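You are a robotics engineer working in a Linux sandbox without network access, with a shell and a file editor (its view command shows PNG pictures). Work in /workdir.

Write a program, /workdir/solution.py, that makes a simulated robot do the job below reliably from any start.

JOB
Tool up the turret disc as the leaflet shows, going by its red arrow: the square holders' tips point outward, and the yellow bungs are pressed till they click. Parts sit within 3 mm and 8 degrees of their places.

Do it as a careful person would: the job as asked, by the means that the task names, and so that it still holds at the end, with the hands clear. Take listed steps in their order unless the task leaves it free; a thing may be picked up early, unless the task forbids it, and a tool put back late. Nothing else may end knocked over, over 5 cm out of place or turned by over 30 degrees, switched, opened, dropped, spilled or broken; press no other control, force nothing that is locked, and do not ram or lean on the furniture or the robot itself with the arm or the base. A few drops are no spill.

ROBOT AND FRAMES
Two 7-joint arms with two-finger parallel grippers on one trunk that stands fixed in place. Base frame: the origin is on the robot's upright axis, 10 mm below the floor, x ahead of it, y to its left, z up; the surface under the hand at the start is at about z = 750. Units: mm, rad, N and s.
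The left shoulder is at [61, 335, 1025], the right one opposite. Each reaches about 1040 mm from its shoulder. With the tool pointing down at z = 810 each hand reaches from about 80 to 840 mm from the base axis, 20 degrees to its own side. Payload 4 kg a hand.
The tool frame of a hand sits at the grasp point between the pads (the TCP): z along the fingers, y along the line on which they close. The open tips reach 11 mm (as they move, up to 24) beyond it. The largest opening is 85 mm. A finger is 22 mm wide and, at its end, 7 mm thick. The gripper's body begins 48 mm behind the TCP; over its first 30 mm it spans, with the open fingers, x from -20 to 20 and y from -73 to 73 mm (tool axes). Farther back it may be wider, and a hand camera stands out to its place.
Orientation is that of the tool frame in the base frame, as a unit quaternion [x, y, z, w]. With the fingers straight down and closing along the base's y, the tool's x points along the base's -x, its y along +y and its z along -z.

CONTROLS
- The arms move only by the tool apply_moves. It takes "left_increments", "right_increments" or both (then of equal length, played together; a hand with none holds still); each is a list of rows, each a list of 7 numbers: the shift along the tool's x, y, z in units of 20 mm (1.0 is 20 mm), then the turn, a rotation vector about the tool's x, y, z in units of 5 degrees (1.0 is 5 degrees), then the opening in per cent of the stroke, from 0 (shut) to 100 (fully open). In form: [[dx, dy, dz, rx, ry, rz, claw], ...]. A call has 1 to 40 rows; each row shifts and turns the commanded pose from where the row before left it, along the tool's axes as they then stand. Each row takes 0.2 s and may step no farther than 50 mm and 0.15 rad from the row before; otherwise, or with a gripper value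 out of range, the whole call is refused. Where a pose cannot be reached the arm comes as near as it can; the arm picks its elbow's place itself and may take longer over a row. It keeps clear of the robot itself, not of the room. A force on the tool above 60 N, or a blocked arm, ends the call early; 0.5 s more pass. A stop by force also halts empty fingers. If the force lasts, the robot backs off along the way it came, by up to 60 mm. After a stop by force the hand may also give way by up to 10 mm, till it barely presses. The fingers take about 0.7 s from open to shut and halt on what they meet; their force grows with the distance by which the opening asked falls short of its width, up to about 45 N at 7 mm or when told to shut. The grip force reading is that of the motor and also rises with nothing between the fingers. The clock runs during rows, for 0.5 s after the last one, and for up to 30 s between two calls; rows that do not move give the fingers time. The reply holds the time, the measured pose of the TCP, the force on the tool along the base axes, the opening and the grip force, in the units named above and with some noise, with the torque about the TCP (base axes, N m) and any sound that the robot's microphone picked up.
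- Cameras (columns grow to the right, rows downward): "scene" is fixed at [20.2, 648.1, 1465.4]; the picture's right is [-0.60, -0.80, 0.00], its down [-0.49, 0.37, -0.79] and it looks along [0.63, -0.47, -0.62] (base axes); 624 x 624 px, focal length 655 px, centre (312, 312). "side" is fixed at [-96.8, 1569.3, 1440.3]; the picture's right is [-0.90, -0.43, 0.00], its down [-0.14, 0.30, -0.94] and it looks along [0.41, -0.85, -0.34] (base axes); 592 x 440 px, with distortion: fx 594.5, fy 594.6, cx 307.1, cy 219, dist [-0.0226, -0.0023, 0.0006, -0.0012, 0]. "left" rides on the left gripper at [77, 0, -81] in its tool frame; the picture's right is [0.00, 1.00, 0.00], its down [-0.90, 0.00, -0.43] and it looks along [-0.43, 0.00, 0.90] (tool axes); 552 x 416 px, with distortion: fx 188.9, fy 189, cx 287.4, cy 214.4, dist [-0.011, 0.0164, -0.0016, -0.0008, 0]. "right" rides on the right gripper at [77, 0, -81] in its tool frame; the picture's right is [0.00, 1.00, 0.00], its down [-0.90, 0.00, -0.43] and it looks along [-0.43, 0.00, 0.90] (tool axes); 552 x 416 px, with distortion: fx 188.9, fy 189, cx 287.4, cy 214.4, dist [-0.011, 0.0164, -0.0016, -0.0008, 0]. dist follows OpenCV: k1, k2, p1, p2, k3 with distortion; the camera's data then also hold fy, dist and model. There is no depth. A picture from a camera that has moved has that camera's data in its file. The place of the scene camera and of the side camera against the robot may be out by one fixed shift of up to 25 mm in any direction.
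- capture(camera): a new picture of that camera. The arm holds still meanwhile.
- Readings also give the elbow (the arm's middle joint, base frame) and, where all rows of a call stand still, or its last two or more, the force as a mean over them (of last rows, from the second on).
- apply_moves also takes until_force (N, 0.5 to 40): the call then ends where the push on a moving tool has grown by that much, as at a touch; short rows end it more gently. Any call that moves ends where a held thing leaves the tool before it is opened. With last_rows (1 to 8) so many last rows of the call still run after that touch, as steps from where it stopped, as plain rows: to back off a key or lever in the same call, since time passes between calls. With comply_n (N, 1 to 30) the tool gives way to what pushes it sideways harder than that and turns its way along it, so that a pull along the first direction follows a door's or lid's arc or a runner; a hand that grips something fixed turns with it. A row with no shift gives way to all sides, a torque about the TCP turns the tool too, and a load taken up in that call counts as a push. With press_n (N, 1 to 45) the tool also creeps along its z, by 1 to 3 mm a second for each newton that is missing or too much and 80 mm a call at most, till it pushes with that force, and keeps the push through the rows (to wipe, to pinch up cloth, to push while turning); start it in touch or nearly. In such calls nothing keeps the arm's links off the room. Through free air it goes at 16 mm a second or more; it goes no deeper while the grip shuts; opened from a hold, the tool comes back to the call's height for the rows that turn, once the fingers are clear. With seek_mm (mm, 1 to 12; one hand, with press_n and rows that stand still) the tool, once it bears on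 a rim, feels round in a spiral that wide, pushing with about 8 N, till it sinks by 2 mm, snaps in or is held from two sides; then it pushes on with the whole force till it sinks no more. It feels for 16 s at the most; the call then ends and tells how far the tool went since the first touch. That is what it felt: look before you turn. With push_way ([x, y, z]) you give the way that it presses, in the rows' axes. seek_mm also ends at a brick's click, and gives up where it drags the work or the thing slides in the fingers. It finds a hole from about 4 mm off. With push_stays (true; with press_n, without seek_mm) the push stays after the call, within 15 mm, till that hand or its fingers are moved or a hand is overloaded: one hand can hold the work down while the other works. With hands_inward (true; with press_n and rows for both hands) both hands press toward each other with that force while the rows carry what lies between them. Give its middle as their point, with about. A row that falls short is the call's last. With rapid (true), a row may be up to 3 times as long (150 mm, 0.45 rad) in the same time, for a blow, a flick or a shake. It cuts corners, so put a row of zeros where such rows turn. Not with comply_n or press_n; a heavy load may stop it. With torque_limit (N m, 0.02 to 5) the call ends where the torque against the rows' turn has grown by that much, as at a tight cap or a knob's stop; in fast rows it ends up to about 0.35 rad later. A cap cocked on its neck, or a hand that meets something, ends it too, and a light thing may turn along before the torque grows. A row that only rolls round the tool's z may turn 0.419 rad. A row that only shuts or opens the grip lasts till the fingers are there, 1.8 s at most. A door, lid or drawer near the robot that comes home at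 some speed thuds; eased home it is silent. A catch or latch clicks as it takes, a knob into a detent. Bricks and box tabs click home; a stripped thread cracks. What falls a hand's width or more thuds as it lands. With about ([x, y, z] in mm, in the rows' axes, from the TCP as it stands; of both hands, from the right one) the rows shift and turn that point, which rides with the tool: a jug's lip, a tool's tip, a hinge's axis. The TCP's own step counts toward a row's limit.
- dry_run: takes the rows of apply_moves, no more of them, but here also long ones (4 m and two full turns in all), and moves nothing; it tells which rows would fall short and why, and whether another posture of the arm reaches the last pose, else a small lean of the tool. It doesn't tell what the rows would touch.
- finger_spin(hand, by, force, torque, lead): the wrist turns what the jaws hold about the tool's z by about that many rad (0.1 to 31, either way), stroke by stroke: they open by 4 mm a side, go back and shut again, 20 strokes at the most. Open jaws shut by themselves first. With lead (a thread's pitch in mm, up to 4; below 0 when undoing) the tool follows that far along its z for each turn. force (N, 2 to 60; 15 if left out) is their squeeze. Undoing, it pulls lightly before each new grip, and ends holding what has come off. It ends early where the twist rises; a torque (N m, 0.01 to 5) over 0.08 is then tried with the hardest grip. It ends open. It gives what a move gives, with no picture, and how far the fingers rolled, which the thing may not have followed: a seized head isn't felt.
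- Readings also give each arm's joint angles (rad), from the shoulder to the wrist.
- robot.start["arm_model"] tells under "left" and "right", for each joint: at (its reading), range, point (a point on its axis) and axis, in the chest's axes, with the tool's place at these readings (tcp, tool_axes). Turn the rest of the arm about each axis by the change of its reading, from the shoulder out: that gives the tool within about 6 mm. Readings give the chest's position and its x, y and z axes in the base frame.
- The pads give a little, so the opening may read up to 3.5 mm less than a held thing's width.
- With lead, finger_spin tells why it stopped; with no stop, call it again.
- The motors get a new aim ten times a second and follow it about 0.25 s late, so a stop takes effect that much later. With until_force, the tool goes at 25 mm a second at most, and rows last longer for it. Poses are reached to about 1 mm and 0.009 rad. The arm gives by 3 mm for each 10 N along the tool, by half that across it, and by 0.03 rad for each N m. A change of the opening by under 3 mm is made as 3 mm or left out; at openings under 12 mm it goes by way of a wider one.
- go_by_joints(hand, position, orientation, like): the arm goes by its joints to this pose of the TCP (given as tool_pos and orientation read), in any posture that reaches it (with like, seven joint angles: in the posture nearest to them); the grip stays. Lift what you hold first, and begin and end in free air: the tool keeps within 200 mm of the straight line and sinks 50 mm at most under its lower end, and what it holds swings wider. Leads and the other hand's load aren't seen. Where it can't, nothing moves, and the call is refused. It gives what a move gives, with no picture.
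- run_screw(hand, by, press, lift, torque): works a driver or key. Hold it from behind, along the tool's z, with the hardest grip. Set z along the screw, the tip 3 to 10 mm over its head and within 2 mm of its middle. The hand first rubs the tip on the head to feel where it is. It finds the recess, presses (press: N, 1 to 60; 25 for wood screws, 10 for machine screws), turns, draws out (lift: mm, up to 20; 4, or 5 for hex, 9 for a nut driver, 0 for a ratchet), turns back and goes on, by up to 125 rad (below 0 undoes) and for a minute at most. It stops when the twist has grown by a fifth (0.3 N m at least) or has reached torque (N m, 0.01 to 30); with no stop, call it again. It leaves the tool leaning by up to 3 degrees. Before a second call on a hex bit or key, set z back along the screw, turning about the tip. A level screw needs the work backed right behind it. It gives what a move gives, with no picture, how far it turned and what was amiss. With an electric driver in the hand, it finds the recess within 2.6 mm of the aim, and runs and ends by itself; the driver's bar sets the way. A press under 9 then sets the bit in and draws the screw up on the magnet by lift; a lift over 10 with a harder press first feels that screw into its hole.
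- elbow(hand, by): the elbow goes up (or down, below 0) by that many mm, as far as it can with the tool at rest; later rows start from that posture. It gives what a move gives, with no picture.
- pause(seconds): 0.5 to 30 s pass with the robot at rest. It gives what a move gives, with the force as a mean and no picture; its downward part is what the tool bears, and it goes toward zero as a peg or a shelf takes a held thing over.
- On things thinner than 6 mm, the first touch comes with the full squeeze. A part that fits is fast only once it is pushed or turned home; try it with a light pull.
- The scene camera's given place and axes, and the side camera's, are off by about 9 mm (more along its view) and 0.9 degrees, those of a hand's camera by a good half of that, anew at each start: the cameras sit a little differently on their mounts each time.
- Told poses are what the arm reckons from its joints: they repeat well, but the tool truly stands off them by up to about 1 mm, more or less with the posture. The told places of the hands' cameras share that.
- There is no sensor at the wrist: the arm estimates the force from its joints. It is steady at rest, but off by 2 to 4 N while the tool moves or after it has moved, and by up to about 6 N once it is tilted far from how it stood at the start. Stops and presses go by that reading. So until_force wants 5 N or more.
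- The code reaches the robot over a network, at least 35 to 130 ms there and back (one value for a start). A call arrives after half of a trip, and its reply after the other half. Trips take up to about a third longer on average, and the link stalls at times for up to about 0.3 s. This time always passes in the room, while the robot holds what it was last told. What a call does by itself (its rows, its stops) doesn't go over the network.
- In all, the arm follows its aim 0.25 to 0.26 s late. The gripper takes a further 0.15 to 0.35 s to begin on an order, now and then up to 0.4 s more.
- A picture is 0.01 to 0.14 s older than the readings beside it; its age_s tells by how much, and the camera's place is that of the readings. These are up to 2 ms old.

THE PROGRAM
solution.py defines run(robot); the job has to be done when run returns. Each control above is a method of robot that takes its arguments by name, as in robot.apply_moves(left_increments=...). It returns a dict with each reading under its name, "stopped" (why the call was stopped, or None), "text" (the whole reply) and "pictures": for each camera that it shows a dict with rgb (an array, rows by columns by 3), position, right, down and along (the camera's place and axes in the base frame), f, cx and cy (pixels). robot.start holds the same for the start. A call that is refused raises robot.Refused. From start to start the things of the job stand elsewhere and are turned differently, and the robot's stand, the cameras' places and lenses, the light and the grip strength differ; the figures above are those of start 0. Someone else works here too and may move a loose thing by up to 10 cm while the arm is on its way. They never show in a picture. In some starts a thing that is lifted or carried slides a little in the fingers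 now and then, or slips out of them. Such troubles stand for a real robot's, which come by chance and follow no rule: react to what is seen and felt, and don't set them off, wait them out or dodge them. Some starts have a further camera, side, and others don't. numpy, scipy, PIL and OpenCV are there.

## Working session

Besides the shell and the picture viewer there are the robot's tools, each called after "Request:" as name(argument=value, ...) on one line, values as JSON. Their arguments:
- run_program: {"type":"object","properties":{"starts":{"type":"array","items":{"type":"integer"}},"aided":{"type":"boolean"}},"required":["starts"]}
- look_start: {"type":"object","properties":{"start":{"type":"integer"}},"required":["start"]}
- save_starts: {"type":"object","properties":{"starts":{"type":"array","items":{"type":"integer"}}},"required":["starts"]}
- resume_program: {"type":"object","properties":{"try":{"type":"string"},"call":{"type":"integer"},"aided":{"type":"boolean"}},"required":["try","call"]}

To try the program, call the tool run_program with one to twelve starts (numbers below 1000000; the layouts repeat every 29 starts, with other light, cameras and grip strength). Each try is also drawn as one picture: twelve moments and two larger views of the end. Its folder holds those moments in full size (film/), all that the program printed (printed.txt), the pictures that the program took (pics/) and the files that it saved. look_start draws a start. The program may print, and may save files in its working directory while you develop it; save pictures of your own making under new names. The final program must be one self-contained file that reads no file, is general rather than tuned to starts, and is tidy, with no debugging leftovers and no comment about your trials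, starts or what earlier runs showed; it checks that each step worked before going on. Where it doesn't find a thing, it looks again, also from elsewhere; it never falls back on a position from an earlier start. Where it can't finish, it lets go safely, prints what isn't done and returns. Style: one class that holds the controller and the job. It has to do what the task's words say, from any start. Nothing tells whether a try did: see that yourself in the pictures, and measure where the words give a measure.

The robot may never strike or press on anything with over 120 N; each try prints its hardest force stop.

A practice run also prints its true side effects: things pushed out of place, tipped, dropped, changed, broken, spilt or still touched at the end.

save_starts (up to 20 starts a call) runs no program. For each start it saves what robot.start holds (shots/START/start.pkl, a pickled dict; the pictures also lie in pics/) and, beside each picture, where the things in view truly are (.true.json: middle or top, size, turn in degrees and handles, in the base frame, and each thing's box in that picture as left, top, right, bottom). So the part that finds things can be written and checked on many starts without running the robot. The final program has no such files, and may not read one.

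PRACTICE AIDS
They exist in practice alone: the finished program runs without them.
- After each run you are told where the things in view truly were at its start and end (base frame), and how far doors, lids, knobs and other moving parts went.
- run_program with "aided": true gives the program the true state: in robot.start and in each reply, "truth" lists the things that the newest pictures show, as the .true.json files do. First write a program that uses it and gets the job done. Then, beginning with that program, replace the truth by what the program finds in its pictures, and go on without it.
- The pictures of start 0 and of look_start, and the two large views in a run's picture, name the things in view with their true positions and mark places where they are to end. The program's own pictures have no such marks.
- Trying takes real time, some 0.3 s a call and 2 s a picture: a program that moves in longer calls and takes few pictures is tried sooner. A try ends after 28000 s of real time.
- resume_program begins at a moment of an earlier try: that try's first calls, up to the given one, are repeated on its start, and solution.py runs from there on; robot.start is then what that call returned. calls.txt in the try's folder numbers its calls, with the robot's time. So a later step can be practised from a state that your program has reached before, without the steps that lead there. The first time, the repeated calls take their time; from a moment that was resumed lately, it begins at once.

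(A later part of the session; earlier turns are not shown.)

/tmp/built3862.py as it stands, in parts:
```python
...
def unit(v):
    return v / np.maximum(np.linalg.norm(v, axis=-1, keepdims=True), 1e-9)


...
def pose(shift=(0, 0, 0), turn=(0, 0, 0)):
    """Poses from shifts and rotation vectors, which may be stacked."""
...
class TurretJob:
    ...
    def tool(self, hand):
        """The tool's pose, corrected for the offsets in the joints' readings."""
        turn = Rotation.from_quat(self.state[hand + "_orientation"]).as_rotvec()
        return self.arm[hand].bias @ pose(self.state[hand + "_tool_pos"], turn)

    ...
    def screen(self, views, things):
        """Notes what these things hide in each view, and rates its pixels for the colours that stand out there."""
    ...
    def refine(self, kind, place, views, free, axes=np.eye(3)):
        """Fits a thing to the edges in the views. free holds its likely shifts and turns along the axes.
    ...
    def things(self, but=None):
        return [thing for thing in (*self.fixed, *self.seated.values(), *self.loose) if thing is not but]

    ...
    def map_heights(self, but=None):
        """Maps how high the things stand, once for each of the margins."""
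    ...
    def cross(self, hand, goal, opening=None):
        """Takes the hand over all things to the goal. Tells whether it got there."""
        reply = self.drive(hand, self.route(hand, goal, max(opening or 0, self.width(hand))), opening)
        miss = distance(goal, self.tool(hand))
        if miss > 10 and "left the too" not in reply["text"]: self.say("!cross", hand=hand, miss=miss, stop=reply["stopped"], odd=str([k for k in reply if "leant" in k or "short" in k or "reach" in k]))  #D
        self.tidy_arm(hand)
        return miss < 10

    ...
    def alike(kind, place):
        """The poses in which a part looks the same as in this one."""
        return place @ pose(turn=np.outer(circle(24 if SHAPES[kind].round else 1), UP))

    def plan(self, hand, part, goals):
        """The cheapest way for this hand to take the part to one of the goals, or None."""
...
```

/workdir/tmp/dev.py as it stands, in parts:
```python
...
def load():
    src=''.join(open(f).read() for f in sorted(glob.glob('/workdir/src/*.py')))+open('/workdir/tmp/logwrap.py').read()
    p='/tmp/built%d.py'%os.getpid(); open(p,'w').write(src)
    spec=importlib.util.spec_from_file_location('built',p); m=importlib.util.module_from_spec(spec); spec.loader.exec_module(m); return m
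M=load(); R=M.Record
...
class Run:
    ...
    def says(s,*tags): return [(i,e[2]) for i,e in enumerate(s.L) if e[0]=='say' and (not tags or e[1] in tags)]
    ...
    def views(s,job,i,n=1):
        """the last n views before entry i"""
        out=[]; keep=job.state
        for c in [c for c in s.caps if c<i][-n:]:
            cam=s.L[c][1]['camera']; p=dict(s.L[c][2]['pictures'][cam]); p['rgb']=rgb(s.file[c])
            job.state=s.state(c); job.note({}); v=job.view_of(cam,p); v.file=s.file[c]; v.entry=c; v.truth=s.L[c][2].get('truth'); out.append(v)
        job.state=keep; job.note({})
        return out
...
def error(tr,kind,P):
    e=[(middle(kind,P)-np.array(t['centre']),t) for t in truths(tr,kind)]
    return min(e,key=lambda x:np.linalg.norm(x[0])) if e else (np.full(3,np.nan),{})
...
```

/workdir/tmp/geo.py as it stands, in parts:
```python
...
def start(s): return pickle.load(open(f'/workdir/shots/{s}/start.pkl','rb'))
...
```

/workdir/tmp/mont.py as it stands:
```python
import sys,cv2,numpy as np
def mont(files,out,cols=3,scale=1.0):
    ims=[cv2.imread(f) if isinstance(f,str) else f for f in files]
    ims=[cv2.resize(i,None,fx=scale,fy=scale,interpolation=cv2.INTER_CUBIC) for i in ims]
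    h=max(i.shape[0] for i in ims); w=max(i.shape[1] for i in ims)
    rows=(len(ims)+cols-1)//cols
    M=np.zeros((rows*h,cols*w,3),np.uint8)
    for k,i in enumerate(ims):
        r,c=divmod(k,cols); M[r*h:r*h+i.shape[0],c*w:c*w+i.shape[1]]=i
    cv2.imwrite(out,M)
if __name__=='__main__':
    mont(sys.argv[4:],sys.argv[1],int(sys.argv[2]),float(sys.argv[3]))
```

View /workdir/tmp/a.png

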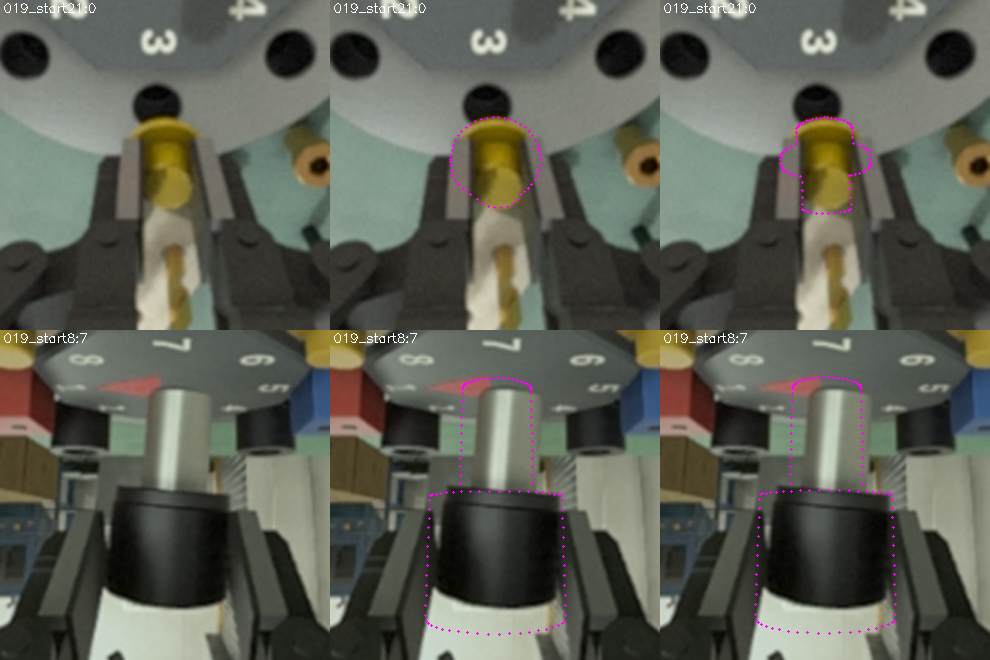

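```bash
cd /workdir && ls runs | cut -d_ -f1 | uniq -c | tail -12; cat > tmp/h2.py <<'EOF'
from dev import *
st={}
for name in sys.argv[1:]:
  for d in sorted(glob.glob('/workdir/runs/'+name)):
    if not os.path.exists(d+'/log.pkl'): continue
    r=Run(d)
    for n,(i,kw) in enumerate(r.says('hold')):
        c=[c for c in r.caps if c<i][-1]; tr=r.L[c][2].get('truth')
        if not tr: continue
        job=r.job(i); h=r.L[c][1]['camera']
        if not hasattr(job.arm[h],'bias'): continue
        T=job.tool(h); k=kw['kind']; e0,t=error(tr,k,T@kw['old']); e1,_=error(tr,k,T@kw['new'])
        tl=[np.degrees(np.arccos(np.clip((T@kw[x])[2,2],-1,1))) for x in('old','new')]
        bad=np.linalg.norm(e0)>3 or abs(tl[0]-t.get('tilt',0))>1.6 or np.linalg.norm(e1)>3 or abs(tl[1]-t.get('tilt',0))>1.6
        if bad: print(r.name,n,k[:6],'m%.2f s%.2f'%(kw['match'],kw['score']),(e0@T[:3,:3]).round(1),(e1@T[:3,:3]).round(1),'%.0f %.0f %s'%(*tl,t.get('tilt')),'hand %.0f'%np.degrees(np.arccos(-T[2,2])))
        else: st.setdefault(k,[]).append((kw['match'],kw['score']))
for k,v in st.items(): print(k,len(v),np.percentile(np.array(v)[:,0],[0,10,50]),np.percentile(np.array(v)[:,1],[0,10,50]))
EOF
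python tmp/h2.py '01[3-9]_*'
```

```text
      2 007
      6 008
     10 009
      3 011
      6 012
      1 013
      1 014
      1 015
      6 016
      6 017
      8 018
      5 019
016_start12 6 round  m0.77 s0.49 [-0.4  0.1 -0.2] [ 1.9  0.1 -3.1] 0 3 0 hand 30
016_start12 12 counte m0.45 s0.66 [-0.6 -0.6 -0.8] [-1.8 -0.6  4.6] 1 3 0 hand 29
016_start8 0 bung m0.59 s0.49 [-3.4 -2.3  1.9] [-3.4 -2.3  2.4] 0 0 0 hand 0
016_start8 1 bung m0.46 s0.62 [-3.9 -2.5  1.8] [-4.2 -2.5  3.2] 0 0 1 hand 15
016_start8 2 blue h m0.34 s0.47 [-3.9  0.4  3.8] [-3.5  0.4  1.8] 1 1 0 hand 15
016_start8 6 round  m0.50 s0.33 [-1.6 -3.6  1.4] [-1.8 -3.6  1.7] 0 0 2 hand 30
016_start8 7 sleeve m0.47 s0.65 [-2.8 -1.4  1.1] [-2.7 -1.4  1.8] 0 0 0 hand 0
016_start8 8 sleeve m0.52 s0.74 [-3.3 -1.   2.7] [-3.3 -1.   2.8] 0 0 1 hand 0
016_start8 9 drill m0.59 s0.67 [-2.6 -1.2  1.3] [-2.6 -1.2  1.2] 0 0 0 hand 0
016_start8 10 counte m0.43 s0.67 [-2.8 -0.8  2.9] [-2.8 -0.8  2.1] 0 0 0 hand 0
017_start12 4 blue h m0.57 s0.62 [ 0.4 -2.9  0.5] [ 0.5 -2.9 -0.1] 0 0 0 hand 30
017_start12 13 counte m0.35 s0.45 [-0.1 -0.5 -1.4] [-0.  -0.5 -1.5] 0 0 2 hand 30
017_start13 8 red ho m0.52 s0.54 [ 0.7 -0.  -0.3] [ 1.5 -0.   0.5] 0 1 3 hand 45
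017_start13 10 round  m0.67 s0.47 [ 1.5  0.3 -4.4] [ 0.4  0.3 -1.5] 0 2 1 hand 30
017_start13 11 round  m0.65 s0.59 [ 0.6 -0.2  0.9] [-2.5 -0.2  2.4] 0 5 3 hand 0
017_start16 1 bung m0.69 s0.75 [-1.2 -0.1 -0.2] [-1.4 -0.1 -0. ] 117 117 115 hand 12
017_start16 3 bung m0.72 s0.63 [ 0.7 -1.2 -0.3] [ 2.5 -1.2 -3.1] 62 40 61 hand 43
017_start17 4 bung m0.40 s0.80 [-0.2 -0.2 -0.3] [-0.9 -0.2  3.1] 63 82 61 hand 42
017_start17 5 bung m0.55 s0.61 [ 1.  -0.1 -0.3] [ 0.7 -0.1 -0.3] 0 0 2 hand 60
017_start20 7 round  m0.48 s0.22 [ 0.  -0.4 -0.8] [ 0.3 -0.4 -0.3] 0 0 4 hand 45
017_start20 9 sleeve m0.69 s0.64 [-3.   0.5 -0.2] [-3.1  0.5  0.4] 0 0 0 hand 15
017_start20 13 reamer m0.55 s0.00 [-3.   0.   0.3] [-3.   0.   0.4] 0 0 1 hand 15
017_start8 0 bung m0.72 s0.57 [-0.9  2.6 -0.2] [-0.8  2.6  1.9] 0 0 0 hand 0
017_start8 1 bung m0.72 s0.59 [-1.2  3.2  1.2] [-1.7  3.2  3.3] 0 0 1 hand 15
017_start8 3 blue h m0.57 s0.13 [-2.  -0.3 -1.7] [-1.4 -0.3 -1.7] 0 0 3 hand 45
017_start8 5 blue h m0.52 s0.29 [-1.2  0.9  3.4] [-1.5  0.9  2.8] 0 0 0 hand 30
017_start8 6 red ho m0.48 s0.75 [-2.5 -0.1  2.1] [-2.5 -0.1  0.3] 0 0 0 hand 0
017_start8 8 round  m0.63 s0.38 [-0.7  2.2  2.4] [-0.6  2.2  1.8] 1 1 0 hand 14
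017_start8 9 round  m0.59 s0.40 [-0.7  2.2  1.3] [-1.1  2.2  2.1] 0 0 1 hand 30
017_start8 10 sleeve m0.70 s0.71 [-0.3  1.8  1.3] [-0.3  1.8  2.7] 1 1 1 hand 1
018_start11 11 drill m0.59 s0.56 [-1.2  0.5 -0.8] [-3.   0.5 -1.2] 0 6 1 hand 0
018_start14 11 drill m0.56 s0.56 [-1.1  0.4 -0.7] [-2.7  0.4  4.8] 0 1 0 hand 15
018_start15 2 bung m0.74 s0.72 [ 0.5 -0.6 -0.2] [ 1.2 -0.6 -0.1] 0 6 0 hand 8
018_start15 3 blue h m0.59 s0.50 [-0.5  0.6 -6.4] [-1.7  0.6  1.2] 0 2 2 hand 0
018_start19 4 red ho m0.53 s0.65 [-2.6 -0.8 -1.4] [-2.6 -0.8 -1.7] 0 0 0 hand 0
018_start21 0 bung m0.55 s0.68 [ 0.4 -0.4  0.1] [ 1.3 -0.4 -2. ] 0 9 0 hand 8
018_start8 0 bung m0.50 s0.69 [-2.2  0.7  0.8] [-2.3  0.7  1.9] 0 0 0 hand 7
019_start15 5 round  m0.70 s0.44 [-0.2 -0.1 -4. ] [-1.2 -0.1  2.7] 0 1 0 hand 0
019_start18 8 round  m0.10 s0.02 [115.6  66.  -81. ] [-126.9  -19.7  -80. ] 0 2 48 hand 7
019_start21 0 bung m0.47 s0.63 [0.2 0.7 3. ] [-1.6  0.7  3.3] 0 42 0 hand 7
019_start21 2 bung m0.33 s0.28 [0.2 0.4 2. ] [0.2 0.4 3.1] 0 0 0 hand 0
019_start21 3 bung m0.42 s0.48 [ 0.5 -0.8 -0.1] [ 0.6 -0.8  1.5] 0 0 13 hand 0
019_start21 5 bung m0.65 s0.69 [0.8 0.6 1.7] [1.1 0.6 2.1] 0 0 3 hand 53
019_start21 6 blue h m0.45 s0.54 [ -7.4  -1.8 -11.1] [-0.7 -1.8  0.8] 0 1 1 hand 30
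019_start21 7 red ho m0.34 s0.48 [-1.5  0.9 -5.7] [ 2.6  0.9 -4.1] 0 4 1 hand 0
019_start21 10 round  m0.71 s0.26 [-0.3  0.1  2.3] [-0.6  0.1  3.2] 0 0 0 hand 22
019_start21 16 reamer m0.42 s-0.08 [-0.7 -0.7  1.7] [-0.8 -0.7  3.5] 0 0 0 hand 8
019_start22 5 round  m0.27 s-0.01 [-69.5 -40.6 -44.2] [-62.7 -40.6 -55.2] 6 8 0 hand 6
019_start8 1 bung m0.71 s0.62 [0.3 2.8 1. ] [0.2 2.8 1.7] 0 0 0 hand 8
019_start8 3 blue h m0.37 s0.42 [ 0.6  2.2 -4.7] [ 0.2  2.2 -1. ] 0 0 1 hand 8
019_start8 6 round  m0.63 s0.20 [-0.9  2.5  0.6] [-1.5  2.5  2.3] 1 1 0 hand 22
019_start8 7 round  m0.11 s-0.08 [  6.7  -2.2 -13.5] [  6.8  -2.2 -13.4] 0 0 7 hand 52
bung 60 [0.44 0.55 0.64] [0.08 0.42 0.66]
blue holder 23 [0.39 0.45 0.56] [-0.03  0.44  0.59]
red holder 17 [0.42 0.45 0.53] [0.36 0.43 0.65]
round holder 60 [0.34 0.52 0.64] [0.15 0.29 0.45]
sleeve 52 [0.5  0.61 0.72] [0.33 0.65 0.75]
drill 18 [0.35 0.4  0.65] [0.25 0.36 0.56]
countersink 15 [0.33 0.42 0.53] [0.23 0.32 0.52]
reamer 8 [0.34 0.36 0.5 ] [-0.06 -0.02  0.  ]
```

```bash
cd /workdir && cat > tmp/w1.py <<'EOF'
from dev import *
r=Run('019_start8')
for i,kw in r.says('plan'):
    job=r.job(i); p=min(job.loose,key=lambda p:np.linalg.norm(p.pose[:2,3]-[777,-139]))
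    t=time.time(); job.map_heights(but=p)
    pl=[job.plan(h,p,job.alike(p.kind,p.pose)) for h in job.discs]
    print(kw['kind'],kw['station'],p.sure,[x and (x.hand,round(x.cost,2),x.width,np.degrees(np.arccos(-(x.start@x.grasp)[2,2])).round()) for x in pl],'%.1f'%(time.time()-t), [ (t.kind[:4],t.pose[:2,3].round()) for t in job.fixed if t.kind in('leaflet','long block')])
EOF
python tmp/w1.py; cat > tmp/h3.py <<'EOF'
from dev import *
st={}
for d in sorted(glob.glob('/workdir/runs/01[6-9]_*')):
    for l in open(d+'/notes.txt'):
        m=re.match(r'(taker|seated|sight) .*kind=(.*) score=(\S+) match=(\S+)',l)
        if m and (m[1]!='seated' or 'True' in l): st.setdefault((m[1],m[2]),[]).append((float(m[3]),float(m[4])))
for k,v in sorted(st.items()): print(k,len(v),np.sort(np.array(v)[:,0])[:6],np.sort(np.array(v)[:,1])[:6],np.median(v,axis=0))
EOF
python tmp/h3.py
```

```text
bung 3 True [None, None] 1.5 [('leaf', array([ 846., -162.])), ('long', array([812.,  17.]))]
bung 6 True [None, None] 1.3 [('leaf', array([ 846., -162.])), ('long', array([812.,  17.]))]
bung 8 True [None, None] 1.2 [('leaf', array([ 846., -162.])), ('long', array([812.,  17.]))]
blue holder 5 True [None, None] 1.2 [('leaf', array([ 846., -162.])), ('long', array([812.,  17.]))]
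red holder 1 True [None, None] 1.2 [('leaf', array([ 846., -162.])), ('long', array([812.,  17.]))]
round holder 2 True [None, None] 1.2 [('leaf', array([ 846., -162.])), ('long', array([812.,  17.]))]
round holder 2 True [None, None] 1.2 [('leaf', array([ 846., -163.])), ('long', array([812.,  17.]))]
round holder 4 True [None, None] 1.3 [('leaf', array([ 846., -163.])), ('long', array([812.,  17.]))]
round holder 7 True [None, None] 1.2 [('leaf', array([ 846., -163.])), ('long', array([812.,  17.]))]
round holder 7 True [None, None] 1.2 [('leaf', array([ 846., -163.])), ('long', array([812.,  17.]))]
round holder 7 True [None, None] 1.3 [('leaf', array([ 845., -162.])), ('long', array([811.,  17.]))]
sleeve 2 True [None, None] 1.3 [('leaf', array([ 845., -162.])), ('long', array([811.,  17.]))]
sleeve 4 True [None, None] 1.3 [('leaf', array([ 845., -162.])), ('long', array([811.,  17.]))]
drill 2 True [None, None] 1.3 [('leaf', array([ 845., -162.])), ('long', array([811.,  17.]))]
countersink 4 True [None, None] 1.3 [('leaf', array([ 845., -162.])), ('long', array([811.,  17.]))]
('seated', 'blue holder') 20 [0.49 0.53 0.54 0.55 0.56 0.56] [0.52 0.58 0.61 0.65 0.65 0.65] [0.6  0.71]
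('seated', 'bung') 66 [0.56 0.6  0.61 0.63 0.66 0.66] [0.4  0.53 0.55 0.57 0.58 0.58] [0.79 0.74]
('seated', 'countersink') 17 [0.12 0.16 0.16 0.2  0.2  0.2 ] [0.24 0.25 0.25 0.29 0.31 0.32] [0.28 0.39]
('seated', 'drill') 20 [0.37 0.39 0.42 0.44 0.45 0.48] [0.35 0.38 0.39 0.4  0.44 0.44] [0.53 0.56]
('seated', 'reamer') 10 [-0.07  0.    0.    0.    0.    0.  ] [0.4  0.48 0.48 0.48 0.49 0.51] [0.  0.5]
('seated', 'red holder') 19 [0.51 0.55 0.55 0.56 0.61 0.61] [0.69 0.69 0.7  0.74 0.75 0.76] [0.63 0.79]
('seated', 'round holder') 57 [0.2  0.24 0.28 0.3  0.32 0.34] [0.5  0.54 0.57 0.59 0.63 0.63] [0.48 0.75]
('seated', 'sleeve') 53 [0.5  0.51 0.53 0.58 0.68 0.68] [0.4  0.49 0.51 0.51 0.51 0.52] [0.75 0.74]
('sight', 'blue holder') 42 [-0.06 -0.02  0.    0.32  0.49  0.49] [0.   0.03 0.06 0.5  0.5  0.51] [0.65 0.66]
('sight', 'bung') 114 [0.   0.   0.   0.   0.01 0.26] [0.   0.   0.   0.   0.12 0.16] [0.83 0.7 ]
('sight', 'countersink') 23 [0.28 0.31 0.32 0.37 0.4  0.46] [0.28 0.29 0.31 0.35 0.35 0.39] [0.52 0.51]
('sight', 'drill') 29 [0.46 0.52 0.55 0.59 0.6  0.61] [0.28 0.3  0.4  0.43 0.45 0.47] [0.69 0.56]
('sight', 'reamer') 13 [0.   0.   0.4  0.41 0.46 0.49] [0.25 0.28 0.33 0.36 0.39 0.4 ] [0.51 0.45]
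('sight', 'red holder') 23 [0.43 0.49 0.54 0.54 0.59 0.6 ] [0.51 0.53 0.59 0.6  0.62 0.64] [0.71 0.71]
('sight', 'round holder') 99 [-0.04 -0.03 -0.01 -0.    0.02  0.13] [0.04 0.16 0.17 0.19 0.19 0.2 ] [0.55 0.71]
('sight', 'sleeve') 67 [0.   0.32 0.51 0.52 0.54 0.56] [0.   0.51 0.53 0.54 0.55 0.56] [0.72 0.68]
('taker', 'round holder') 55 [-0.24  0.01  0.13  0.13  0.14  0.14] [0.   0.05 0.42 0.45 0.45 0.47] [0.25 0.63]
('taker', 'sleeve') 47 [0.25 0.27 0.36 0.42 0.45 0.47] [0.43 0.48 0.49 0.5  0.54 0.54] [0.63 0.74]
('taker', 'station') 174 [-0.07  0.    0.    0.    0.    0.  ] [0. 0. 0. 0. 0. 0.] [0.65 0.66]
```

```bash
cd /workdir && cat > tmp/h4.py <<'EOF'
import os; os.environ['OMP_NUM_THREADS']=os.environ['OPENBLAS_NUM_THREADS']='1'
from dev import *
from multiprocessing import Pool
cv2.setNumThreads(1)
def one(d):
    r=Run(d); out=[]
    for n,(i,kw) in enumerate(r.says('hold')):
        job=r.job(i); v=r.views(job,i,1)[0]; k=kw['kind']; plan=[p for j,p in r.says('plan') if j<i][-1]['plan']
        place=v.tool@kw['old']; e0,t=error(v.truth,k,place)
        if not np.linalg.norm(e0)<30: continue
        axes=np.column_stack([np.cross(v.tool[:3,1],place[:3,2]),v.tool[:3,1],place[:3,2]])
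        job.screen([v],job.things())
        way=-M.unit(M.UP+place[:3,:3]@plan.start[2,:3]); up=plan.start[2,2]>0.99
        fits=[]
        for s in (0,3,6,9,12,15,18):
            f=job.refine(k,M.pose(s*way)@place,[v],np.array([0.3,0,1.5,0,0.002,0] if up and not s else [1,0,1.5,0,0.015,0]),axes)
            fits.append((f.match,f.score,*((f.pose-place)[:3,3]@axes)[::2],*(error(v.truth,k,f.pose)[0]@axes)[::2]))
        out.append((r.name,n,k,(e0@axes)[::2],np.array(fits)))
    return out
if __name__=='__main__':
    ds=[d for a in sys.argv[1:] for d in sorted(glob.glob('/workdir/runs/'+a))]
    pickle.dump([o for x in Pool(2).map(one,ds,1) for o in x],open('/workdir/tmp/h4.pkl','wb'))
EOF
time python tmp/h4.py '01[789]_*'; cat > tmp/h5.py <<'EOF'
from dev import *
O=pickle.load(open('/workdir/tmp/h4.pkl','rb')); print(len(O))
for name,n,k,e0,F in O:
    m=F[:,0]+F[:,1]; b=m[1:].argmax()+1; gain=m[b]-m[0]
    if (gain>0.06 and np.abs(F[b,2:4]-F[0,2:4]).max()>1.2) or abs(e0[1])>3: print(name,n,k[:6],e0.round(1),'nom',F[0].round(2),'best',F[b].round(2),'%.2f'%gain)
EOF
python tmp/h5.py
```

```text
222
017_start12 4 blue h [-0.6 -0.2] nom [ 0.56  0.61  0.21  0.38 -0.44  0.13] best [ 0.69  0.67  1.01 -2.51  0.33 -2.77] 0.19
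017_start12 8 round  [0.4 2.1] nom [ 0.6   0.    0.61 -0.81  0.91  1.29] best [ 0.71  0.    2.23 -0.91  2.59  1.19] 0.11
017_start12 11 sleeve [-2.8  0.3] nom [ 0.57  0.63  0.34 -0.31 -2.43  0.01] best [ 0.69  0.62  2.16 -0.44 -0.6  -0.13] 0.11
017_start13 0 bung [ 0.2 -0.4] nom [ 0.44  0.71 -0.06 -1.17  0.18 -1.58] best [ 0.62  0.71  0.37 -2.4   0.61 -2.81] 0.18
017_start13 1 bung [-0.3 -0.3] nom [ 0.59  0.67 -0.02 -0.71 -0.3  -1.01] best [ 0.71  0.67  0.69 -2.2   0.4  -2.5 ] 0.12
017_start13 3 blue h [-0.2  0.3] nom [ 0.62  0.68 -0.78 -0.25 -0.87  0.08] best [ 0.68  0.69 -1.81 -1.75 -1.92 -1.41] 0.07
017_start13 4 blue h [-0.2  1. ] nom [ 0.51  0.64 -0.55 -0.33 -0.68  0.72] best [ 0.6   0.66 -1.71 -1.93 -1.93 -0.88] 0.11
017_start13 10 round  [0.9 4.6] nom [ 0.45  0.31 -0.23 -0.23  0.69  4.36] best [ 0.75  0.32 -0.37 -8.2   0.55 -3.61] 0.32
017_start13 13 sleeve [1.1 0.1] nom [ 0.64  0.56 -0.17 -2.32  0.96 -2.25] best [ 0.77  0.57  0.48 -5.16  1.64 -5.1 ] 0.14
017_start13 14 sleeve [-0.6  0.4] nom [ 0.42  0.33 -0.28  0.4  -0.87  0.75] best [ 0.66  0.34 -4.56  1.44 -5.19  1.79] 0.25
017_start17 0 bung [-0.3 -0.3] nom [ 0.41  0.7  -0.13 -1.14 -0.41 -1.46] best [ 0.68  0.71 -0.28 -3.07 -0.55 -3.39] 0.28
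017_start17 1 bung [ 0.5 -0.2] nom [ 0.48  0.68 -0.16 -1.4   0.3  -1.58] best [ 0.64  0.7  -0.31 -3.02  0.14 -3.2 ] 0.17
017_start17 3 bung [-0.8  0.8] nom [ 0.51  0.44 -0.06  0.18 -0.82  0.98] best [0.67 0.44 2.46 1.77 1.7  2.57] 0.17
017_start17 5 bung [-0.8 -0.7] nom [ 0.51  0.65  0.21  0.25 -0.57 -0.5 ] best [ 0.65  0.62  1.8  -0.1   1.01 -0.84] 0.10
017_start17 11 sleeve [ 0.8 -0.4] nom [ 0.6   0.76 -0.15 -1.86  0.65 -2.23] best [ 0.68  0.74  0.4  -5.23  1.28 -5.59] 0.07
017_start20 6 round  [0.4 0.3] nom [ 0.65  0.77 -0.64 -0.28 -0.17 -0.  ] best [ 0.76  0.78 -2.57  0.22 -2.16  0.5 ] 0.12
017_start20 7 round  [-0.6  0.6] nom [ 0.47  0.16  0.36 -0.54 -0.38  0.02] best [ 0.71  0.18  6.87 -3.21  6.23 -2.65] 0.25
017_start20 11 drill [2.1 0.2] nom [ 0.45  0.71 -0.01 -0.02  2.08  0.2 ] best [ 0.54  0.69  2.14 -1.65  4.22 -1.43] 0.07
017_start20 12 counte [ 2.1 -0.2] nom [ 0.39  0.14 -0.02 -0.25  2.1  -0.48] best [ 0.45  0.13  0.28 -3.06  2.31 -3.29] 0.06
017_start20 13 reamer [ 2.9 -1.1] nom [ 0.55  0.17 -0.03 -0.03  2.85 -1.08] best [ 0.64  0.16 -0.18 -6.    2.79 -7.05] 0.08
017_start8 0 bung [0.9 0.2] nom [ 0.47  0.54 -0.09 -1.98  0.79 -1.74] best [ 0.63  0.52  0.84 -4.55  1.74 -4.32] 0.13
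017_start8 1 bung [ 0.9 -1.5] nom [ 0.56  0.59 -0.15 -1.49  0.73 -3.01] best [ 0.65  0.6  -0.14 -2.95  0.75 -4.47] 0.11
017_start8 13 drill [ 1.  -0.4] nom [ 0.45  0.74  0.42 -0.97  1.43 -1.39] best [ 0.53  0.73  2.12 -1.    3.12 -1.43] 0.06
018_start11 1 bung [1.4 0. ] nom [ 0.53  0.27 -0.01 -0.31  1.41 -0.27] best [ 0.57  0.31  1.43 -3.69  2.86 -3.65] 0.07
018_start11 5 round  [-0.1  0.3] nom [ 0.57  0.46  0.04  0.08 -0.1   0.4 ] best [ 0.7   0.44  0.85 -1.42  0.82 -1.1 ] 0.12
018_start11 6 round  [-0.1 -0.5] nom [ 0.63  0.51  0.06  0.23 -0.08 -0.25] best [ 0.69  0.51  1.02 -1.39  0.93 -1.86] 0.07
018_start11 13 reamer [ 1.9 -0. ] nom [ 0.51 -0.06 -0.01 -0.1   1.85 -0.1 ] best [ 0.5   0.03 -0.24 -3.16  1.71 -3.16] 0.08
018_start14 1 bung [-0.1 -0.2] nom [ 0.64  0.63 -0.04 -0.63 -0.1  -0.85] best [ 0.72  0.63  0.52 -2.14  0.47 -2.36] 0.08
018_start14 6 round  [-0.2 -0.2] nom [ 0.46  0.55  0.05  0.25 -0.19  0.08] best [ 0.53  0.56  1.05 -1.03  0.89 -1.2 ] 0.08
018_start14 9 sleeve [-1.2 -0. ] nom [ 0.53  0.72  0.02 -0.04 -1.17 -0.06] best [ 0.6   0.76  0.83 -1.65 -0.31 -1.66] 0.10
018_start14 11 drill [1.3 0.4] nom [ 0.25  0.35 -0.03 -0.19  1.22  0.21] best [ 0.64  0.42  0.19 -9.04  1.3  -8.65] 0.46
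018_start14 12 counte [0.7 0.4] nom [ 0.46  0.32 -0.03 -0.2   0.7   0.16] best [ 0.5   0.38 -0.09 -2.86  0.79 -2.5 ] 0.10
018_start14 13 reamer [0.5 0.6] nom [ 0.65  0.   -0.07 -0.12  0.47  0.46] best [ 0.72  0.   -0.38 -6.21  0.13 -5.63] 0.07
018_start15 1 bung [ 0.3 -0. ] nom [ 0.61  0.73 -0.   -0.35  0.29 -0.37] best [ 0.68  0.75  0.67 -1.87  0.95 -1.89] 0.09
018_start15 2 bung [-0.5  0.1] nom [ 0.54  0.69 -0.01 -0.28 -0.56 -0.14] best [ 0.65  0.72  0.65 -2.02  0.09 -1.89] 0.13
018_start15 3 blue h [0.5 6.4] nom [ 0.37  0.17  0.01 -0.3   0.54  6.13] best [ 0.53  0.48  0.07 -5.99  0.55  0.41] 0.47
018_start15 5 round  [ 0.8 -0.2] nom [ 0.52  0.38 -0.   -0.6   0.81 -0.77] best [ 0.65  0.39  0.75 -1.86  1.59 -2.02] 0.13
018_start15 9 sleeve [-0.5  2.2] nom [ 0.51  0.69 -0.04 -1.03 -0.55  1.2 ] best [ 0.62  0.66  1.24 -4.17  0.78 -1.94] 0.07
018_start19 1 bung [1.5 0.6] nom [ 0.53  0.73 -0.02 -0.39  1.47  0.19] best [ 0.62  0.73  0.67 -1.81  2.17 -1.23] 0.09
018_start19 2 bung [0.5 0.5] nom [ 0.47  0.41 -0.04 -0.87  0.46 -0.41] best [ 0.67  0.5   1.13 -4.28  1.65 -3.82] 0.28
018_start19 13 reamer [1.3 0.8] nom [0.53 0.18 0.01 0.29 1.3  1.14] best [ 0.61  0.18 -0.2  -2.97  1.2  -2.13] 0.08
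019_start15 2 bung [-0.1  0.5] nom [ 0.58  0.71 -0.01 -0.29 -0.16  0.24] best [ 0.62  0.74  0.58 -2.28  0.43 -1.75] 0.07
019_start15 5 round  [0.2 4. ] nom [ 0.26  0.23 -0.11 -1.27  0.05  2.76] best [ 0.62  0.46  0.98 -6.97  1.22 -2.95] 0.59
019_start15 8 sleeve [0.1 0.4] nom [ 0.61  0.8  -0.02 -0.63  0.12 -0.19] best [ 0.7   0.8   0.63 -2.    0.81 -1.55] 0.08
019_start15 10 drill [0.8 0.2] nom [0.42 0.51 0.04 0.28 0.87 0.46] best [ 0.53  0.51  0.8  -2.34  1.44 -2.16] 0.11
019_start18 1 bung [0.4 1.4] nom [ 0.67  0.58 -0.1  -1.06  0.27  0.31] best [ 0.81  0.52  0.15 -2.93  0.54 -1.56] 0.08
019_start18 2 bung [0.9 1. ] nom [ 0.68  0.69 -0.09 -1.06  0.76 -0.01] best [ 0.73  0.7   0.2  -2.88  1.07 -1.84] 0.06
019_start18 11 drill [2.  0.9] nom [ 0.66  0.26 -0.02 -1.14  1.98 -0.2 ] best [ 0.65  0.44 -0.02 -9.26  1.93 -8.32] 0.16
019_start18 12 counte [2.  0.7] nom [ 0.5   0.4  -0.02 -0.35  2.03  0.3 ] best [ 0.57  0.41  0.48 -2.9   2.4  -2.25] 0.09
019_start21 2 bung [-0.2 -2. ] nom [ 0.31  0.27 -0.03 -0.88 -0.23 -2.92] best [ 0.42  0.26  0.37 -2.49  0.18 -4.54] 0.10
019_start21 3 bung [-0.5  0.1] nom [ 0.17  0.4  -0.05 -0.6  -0.56 -0.51] best [ 0.52  0.51  0.03 -2.7  -0.48 -2.61] 0.46
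019_start21 6 blue h [ 0.9 13.3] nom [ 0.26  0.15 -0.01 -1.14  0.86 12.12] best [  0.48   0.55  -0.28 -13.36   0.54  -0.07] 0.63
019_start21 7 red ho [1.5 5.7] nom [ 0.19 -0.06  0.02  0.01  1.53  5.66] best [ 0.49  0.44 -0.36 -5.87  1.29 -0.27] 0.80
019_start21 8 round  [-0.7 -2.2] nom [ 0.62  0.39  0.05  0.71 -0.64 -1.45] best [ 0.69  0.39  0.86 -0.82  0.27 -2.97] 0.08
019_start21 16 reamer [ 0.4 -1.8] nom [ 0.34 -0.08 -0.03  0.11  0.41 -1.66] best [ 0.51 -0.11 -0.58 -3.21  0.03 -4.98] 0.14
019_start22 2 bung [ 1.2 -0.5] nom [ 0.61  0.68 -0.01 -0.56  1.18 -1.03] best [ 0.71  0.68  0.62 -2.13  1.82 -2.59] 0.10
019_start22 21 drill [1.5 0.1] nom [ 0.65  0.51 -0.04 -0.63  1.43 -0.49] best [ 0.63  0.6   0.01 -2.79  1.47 -2.65] 0.07
019_start8 2 bung [ 0.3 -1.5] nom [ 0.63  0.44 -0.   -0.5   0.32 -2.  ] best [ 0.77  0.44  0.86 -1.89  1.17 -3.39] 0.15
019_start8 3 blue h [0.1 4.7] nom [ 0.27  0.19  0.02 -0.43  0.08  4.27] best [ 0.53  0.47 -0.01 -6.18  0.03 -1.49] 0.54
019_start8 5 round  [ 1.3 -1.6] nom [ 0.63  0.49  0.06  0.59  1.39 -0.99] best [ 0.69  0.5   0.89 -0.79  2.27 -2.37] 0.07
019_start8 6 round  [ 0.6 -0.9] nom [ 0.53  0.2  -0.16 -1.23  0.46 -2.17] best [ 0.62  0.2  -0.09 -2.5   0.53 -3.44] 0.09
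019_start8 12 counte [-0.7 -0.6] nom [ 0.6   0.48  0.03  0.08 -0.64 -0.49] best [ 0.69  0.51  1.16 -1.24  0.4  -1.82] 0.12
real	0m28.826s
user	0m53.370s
sys	0m2.298s
```

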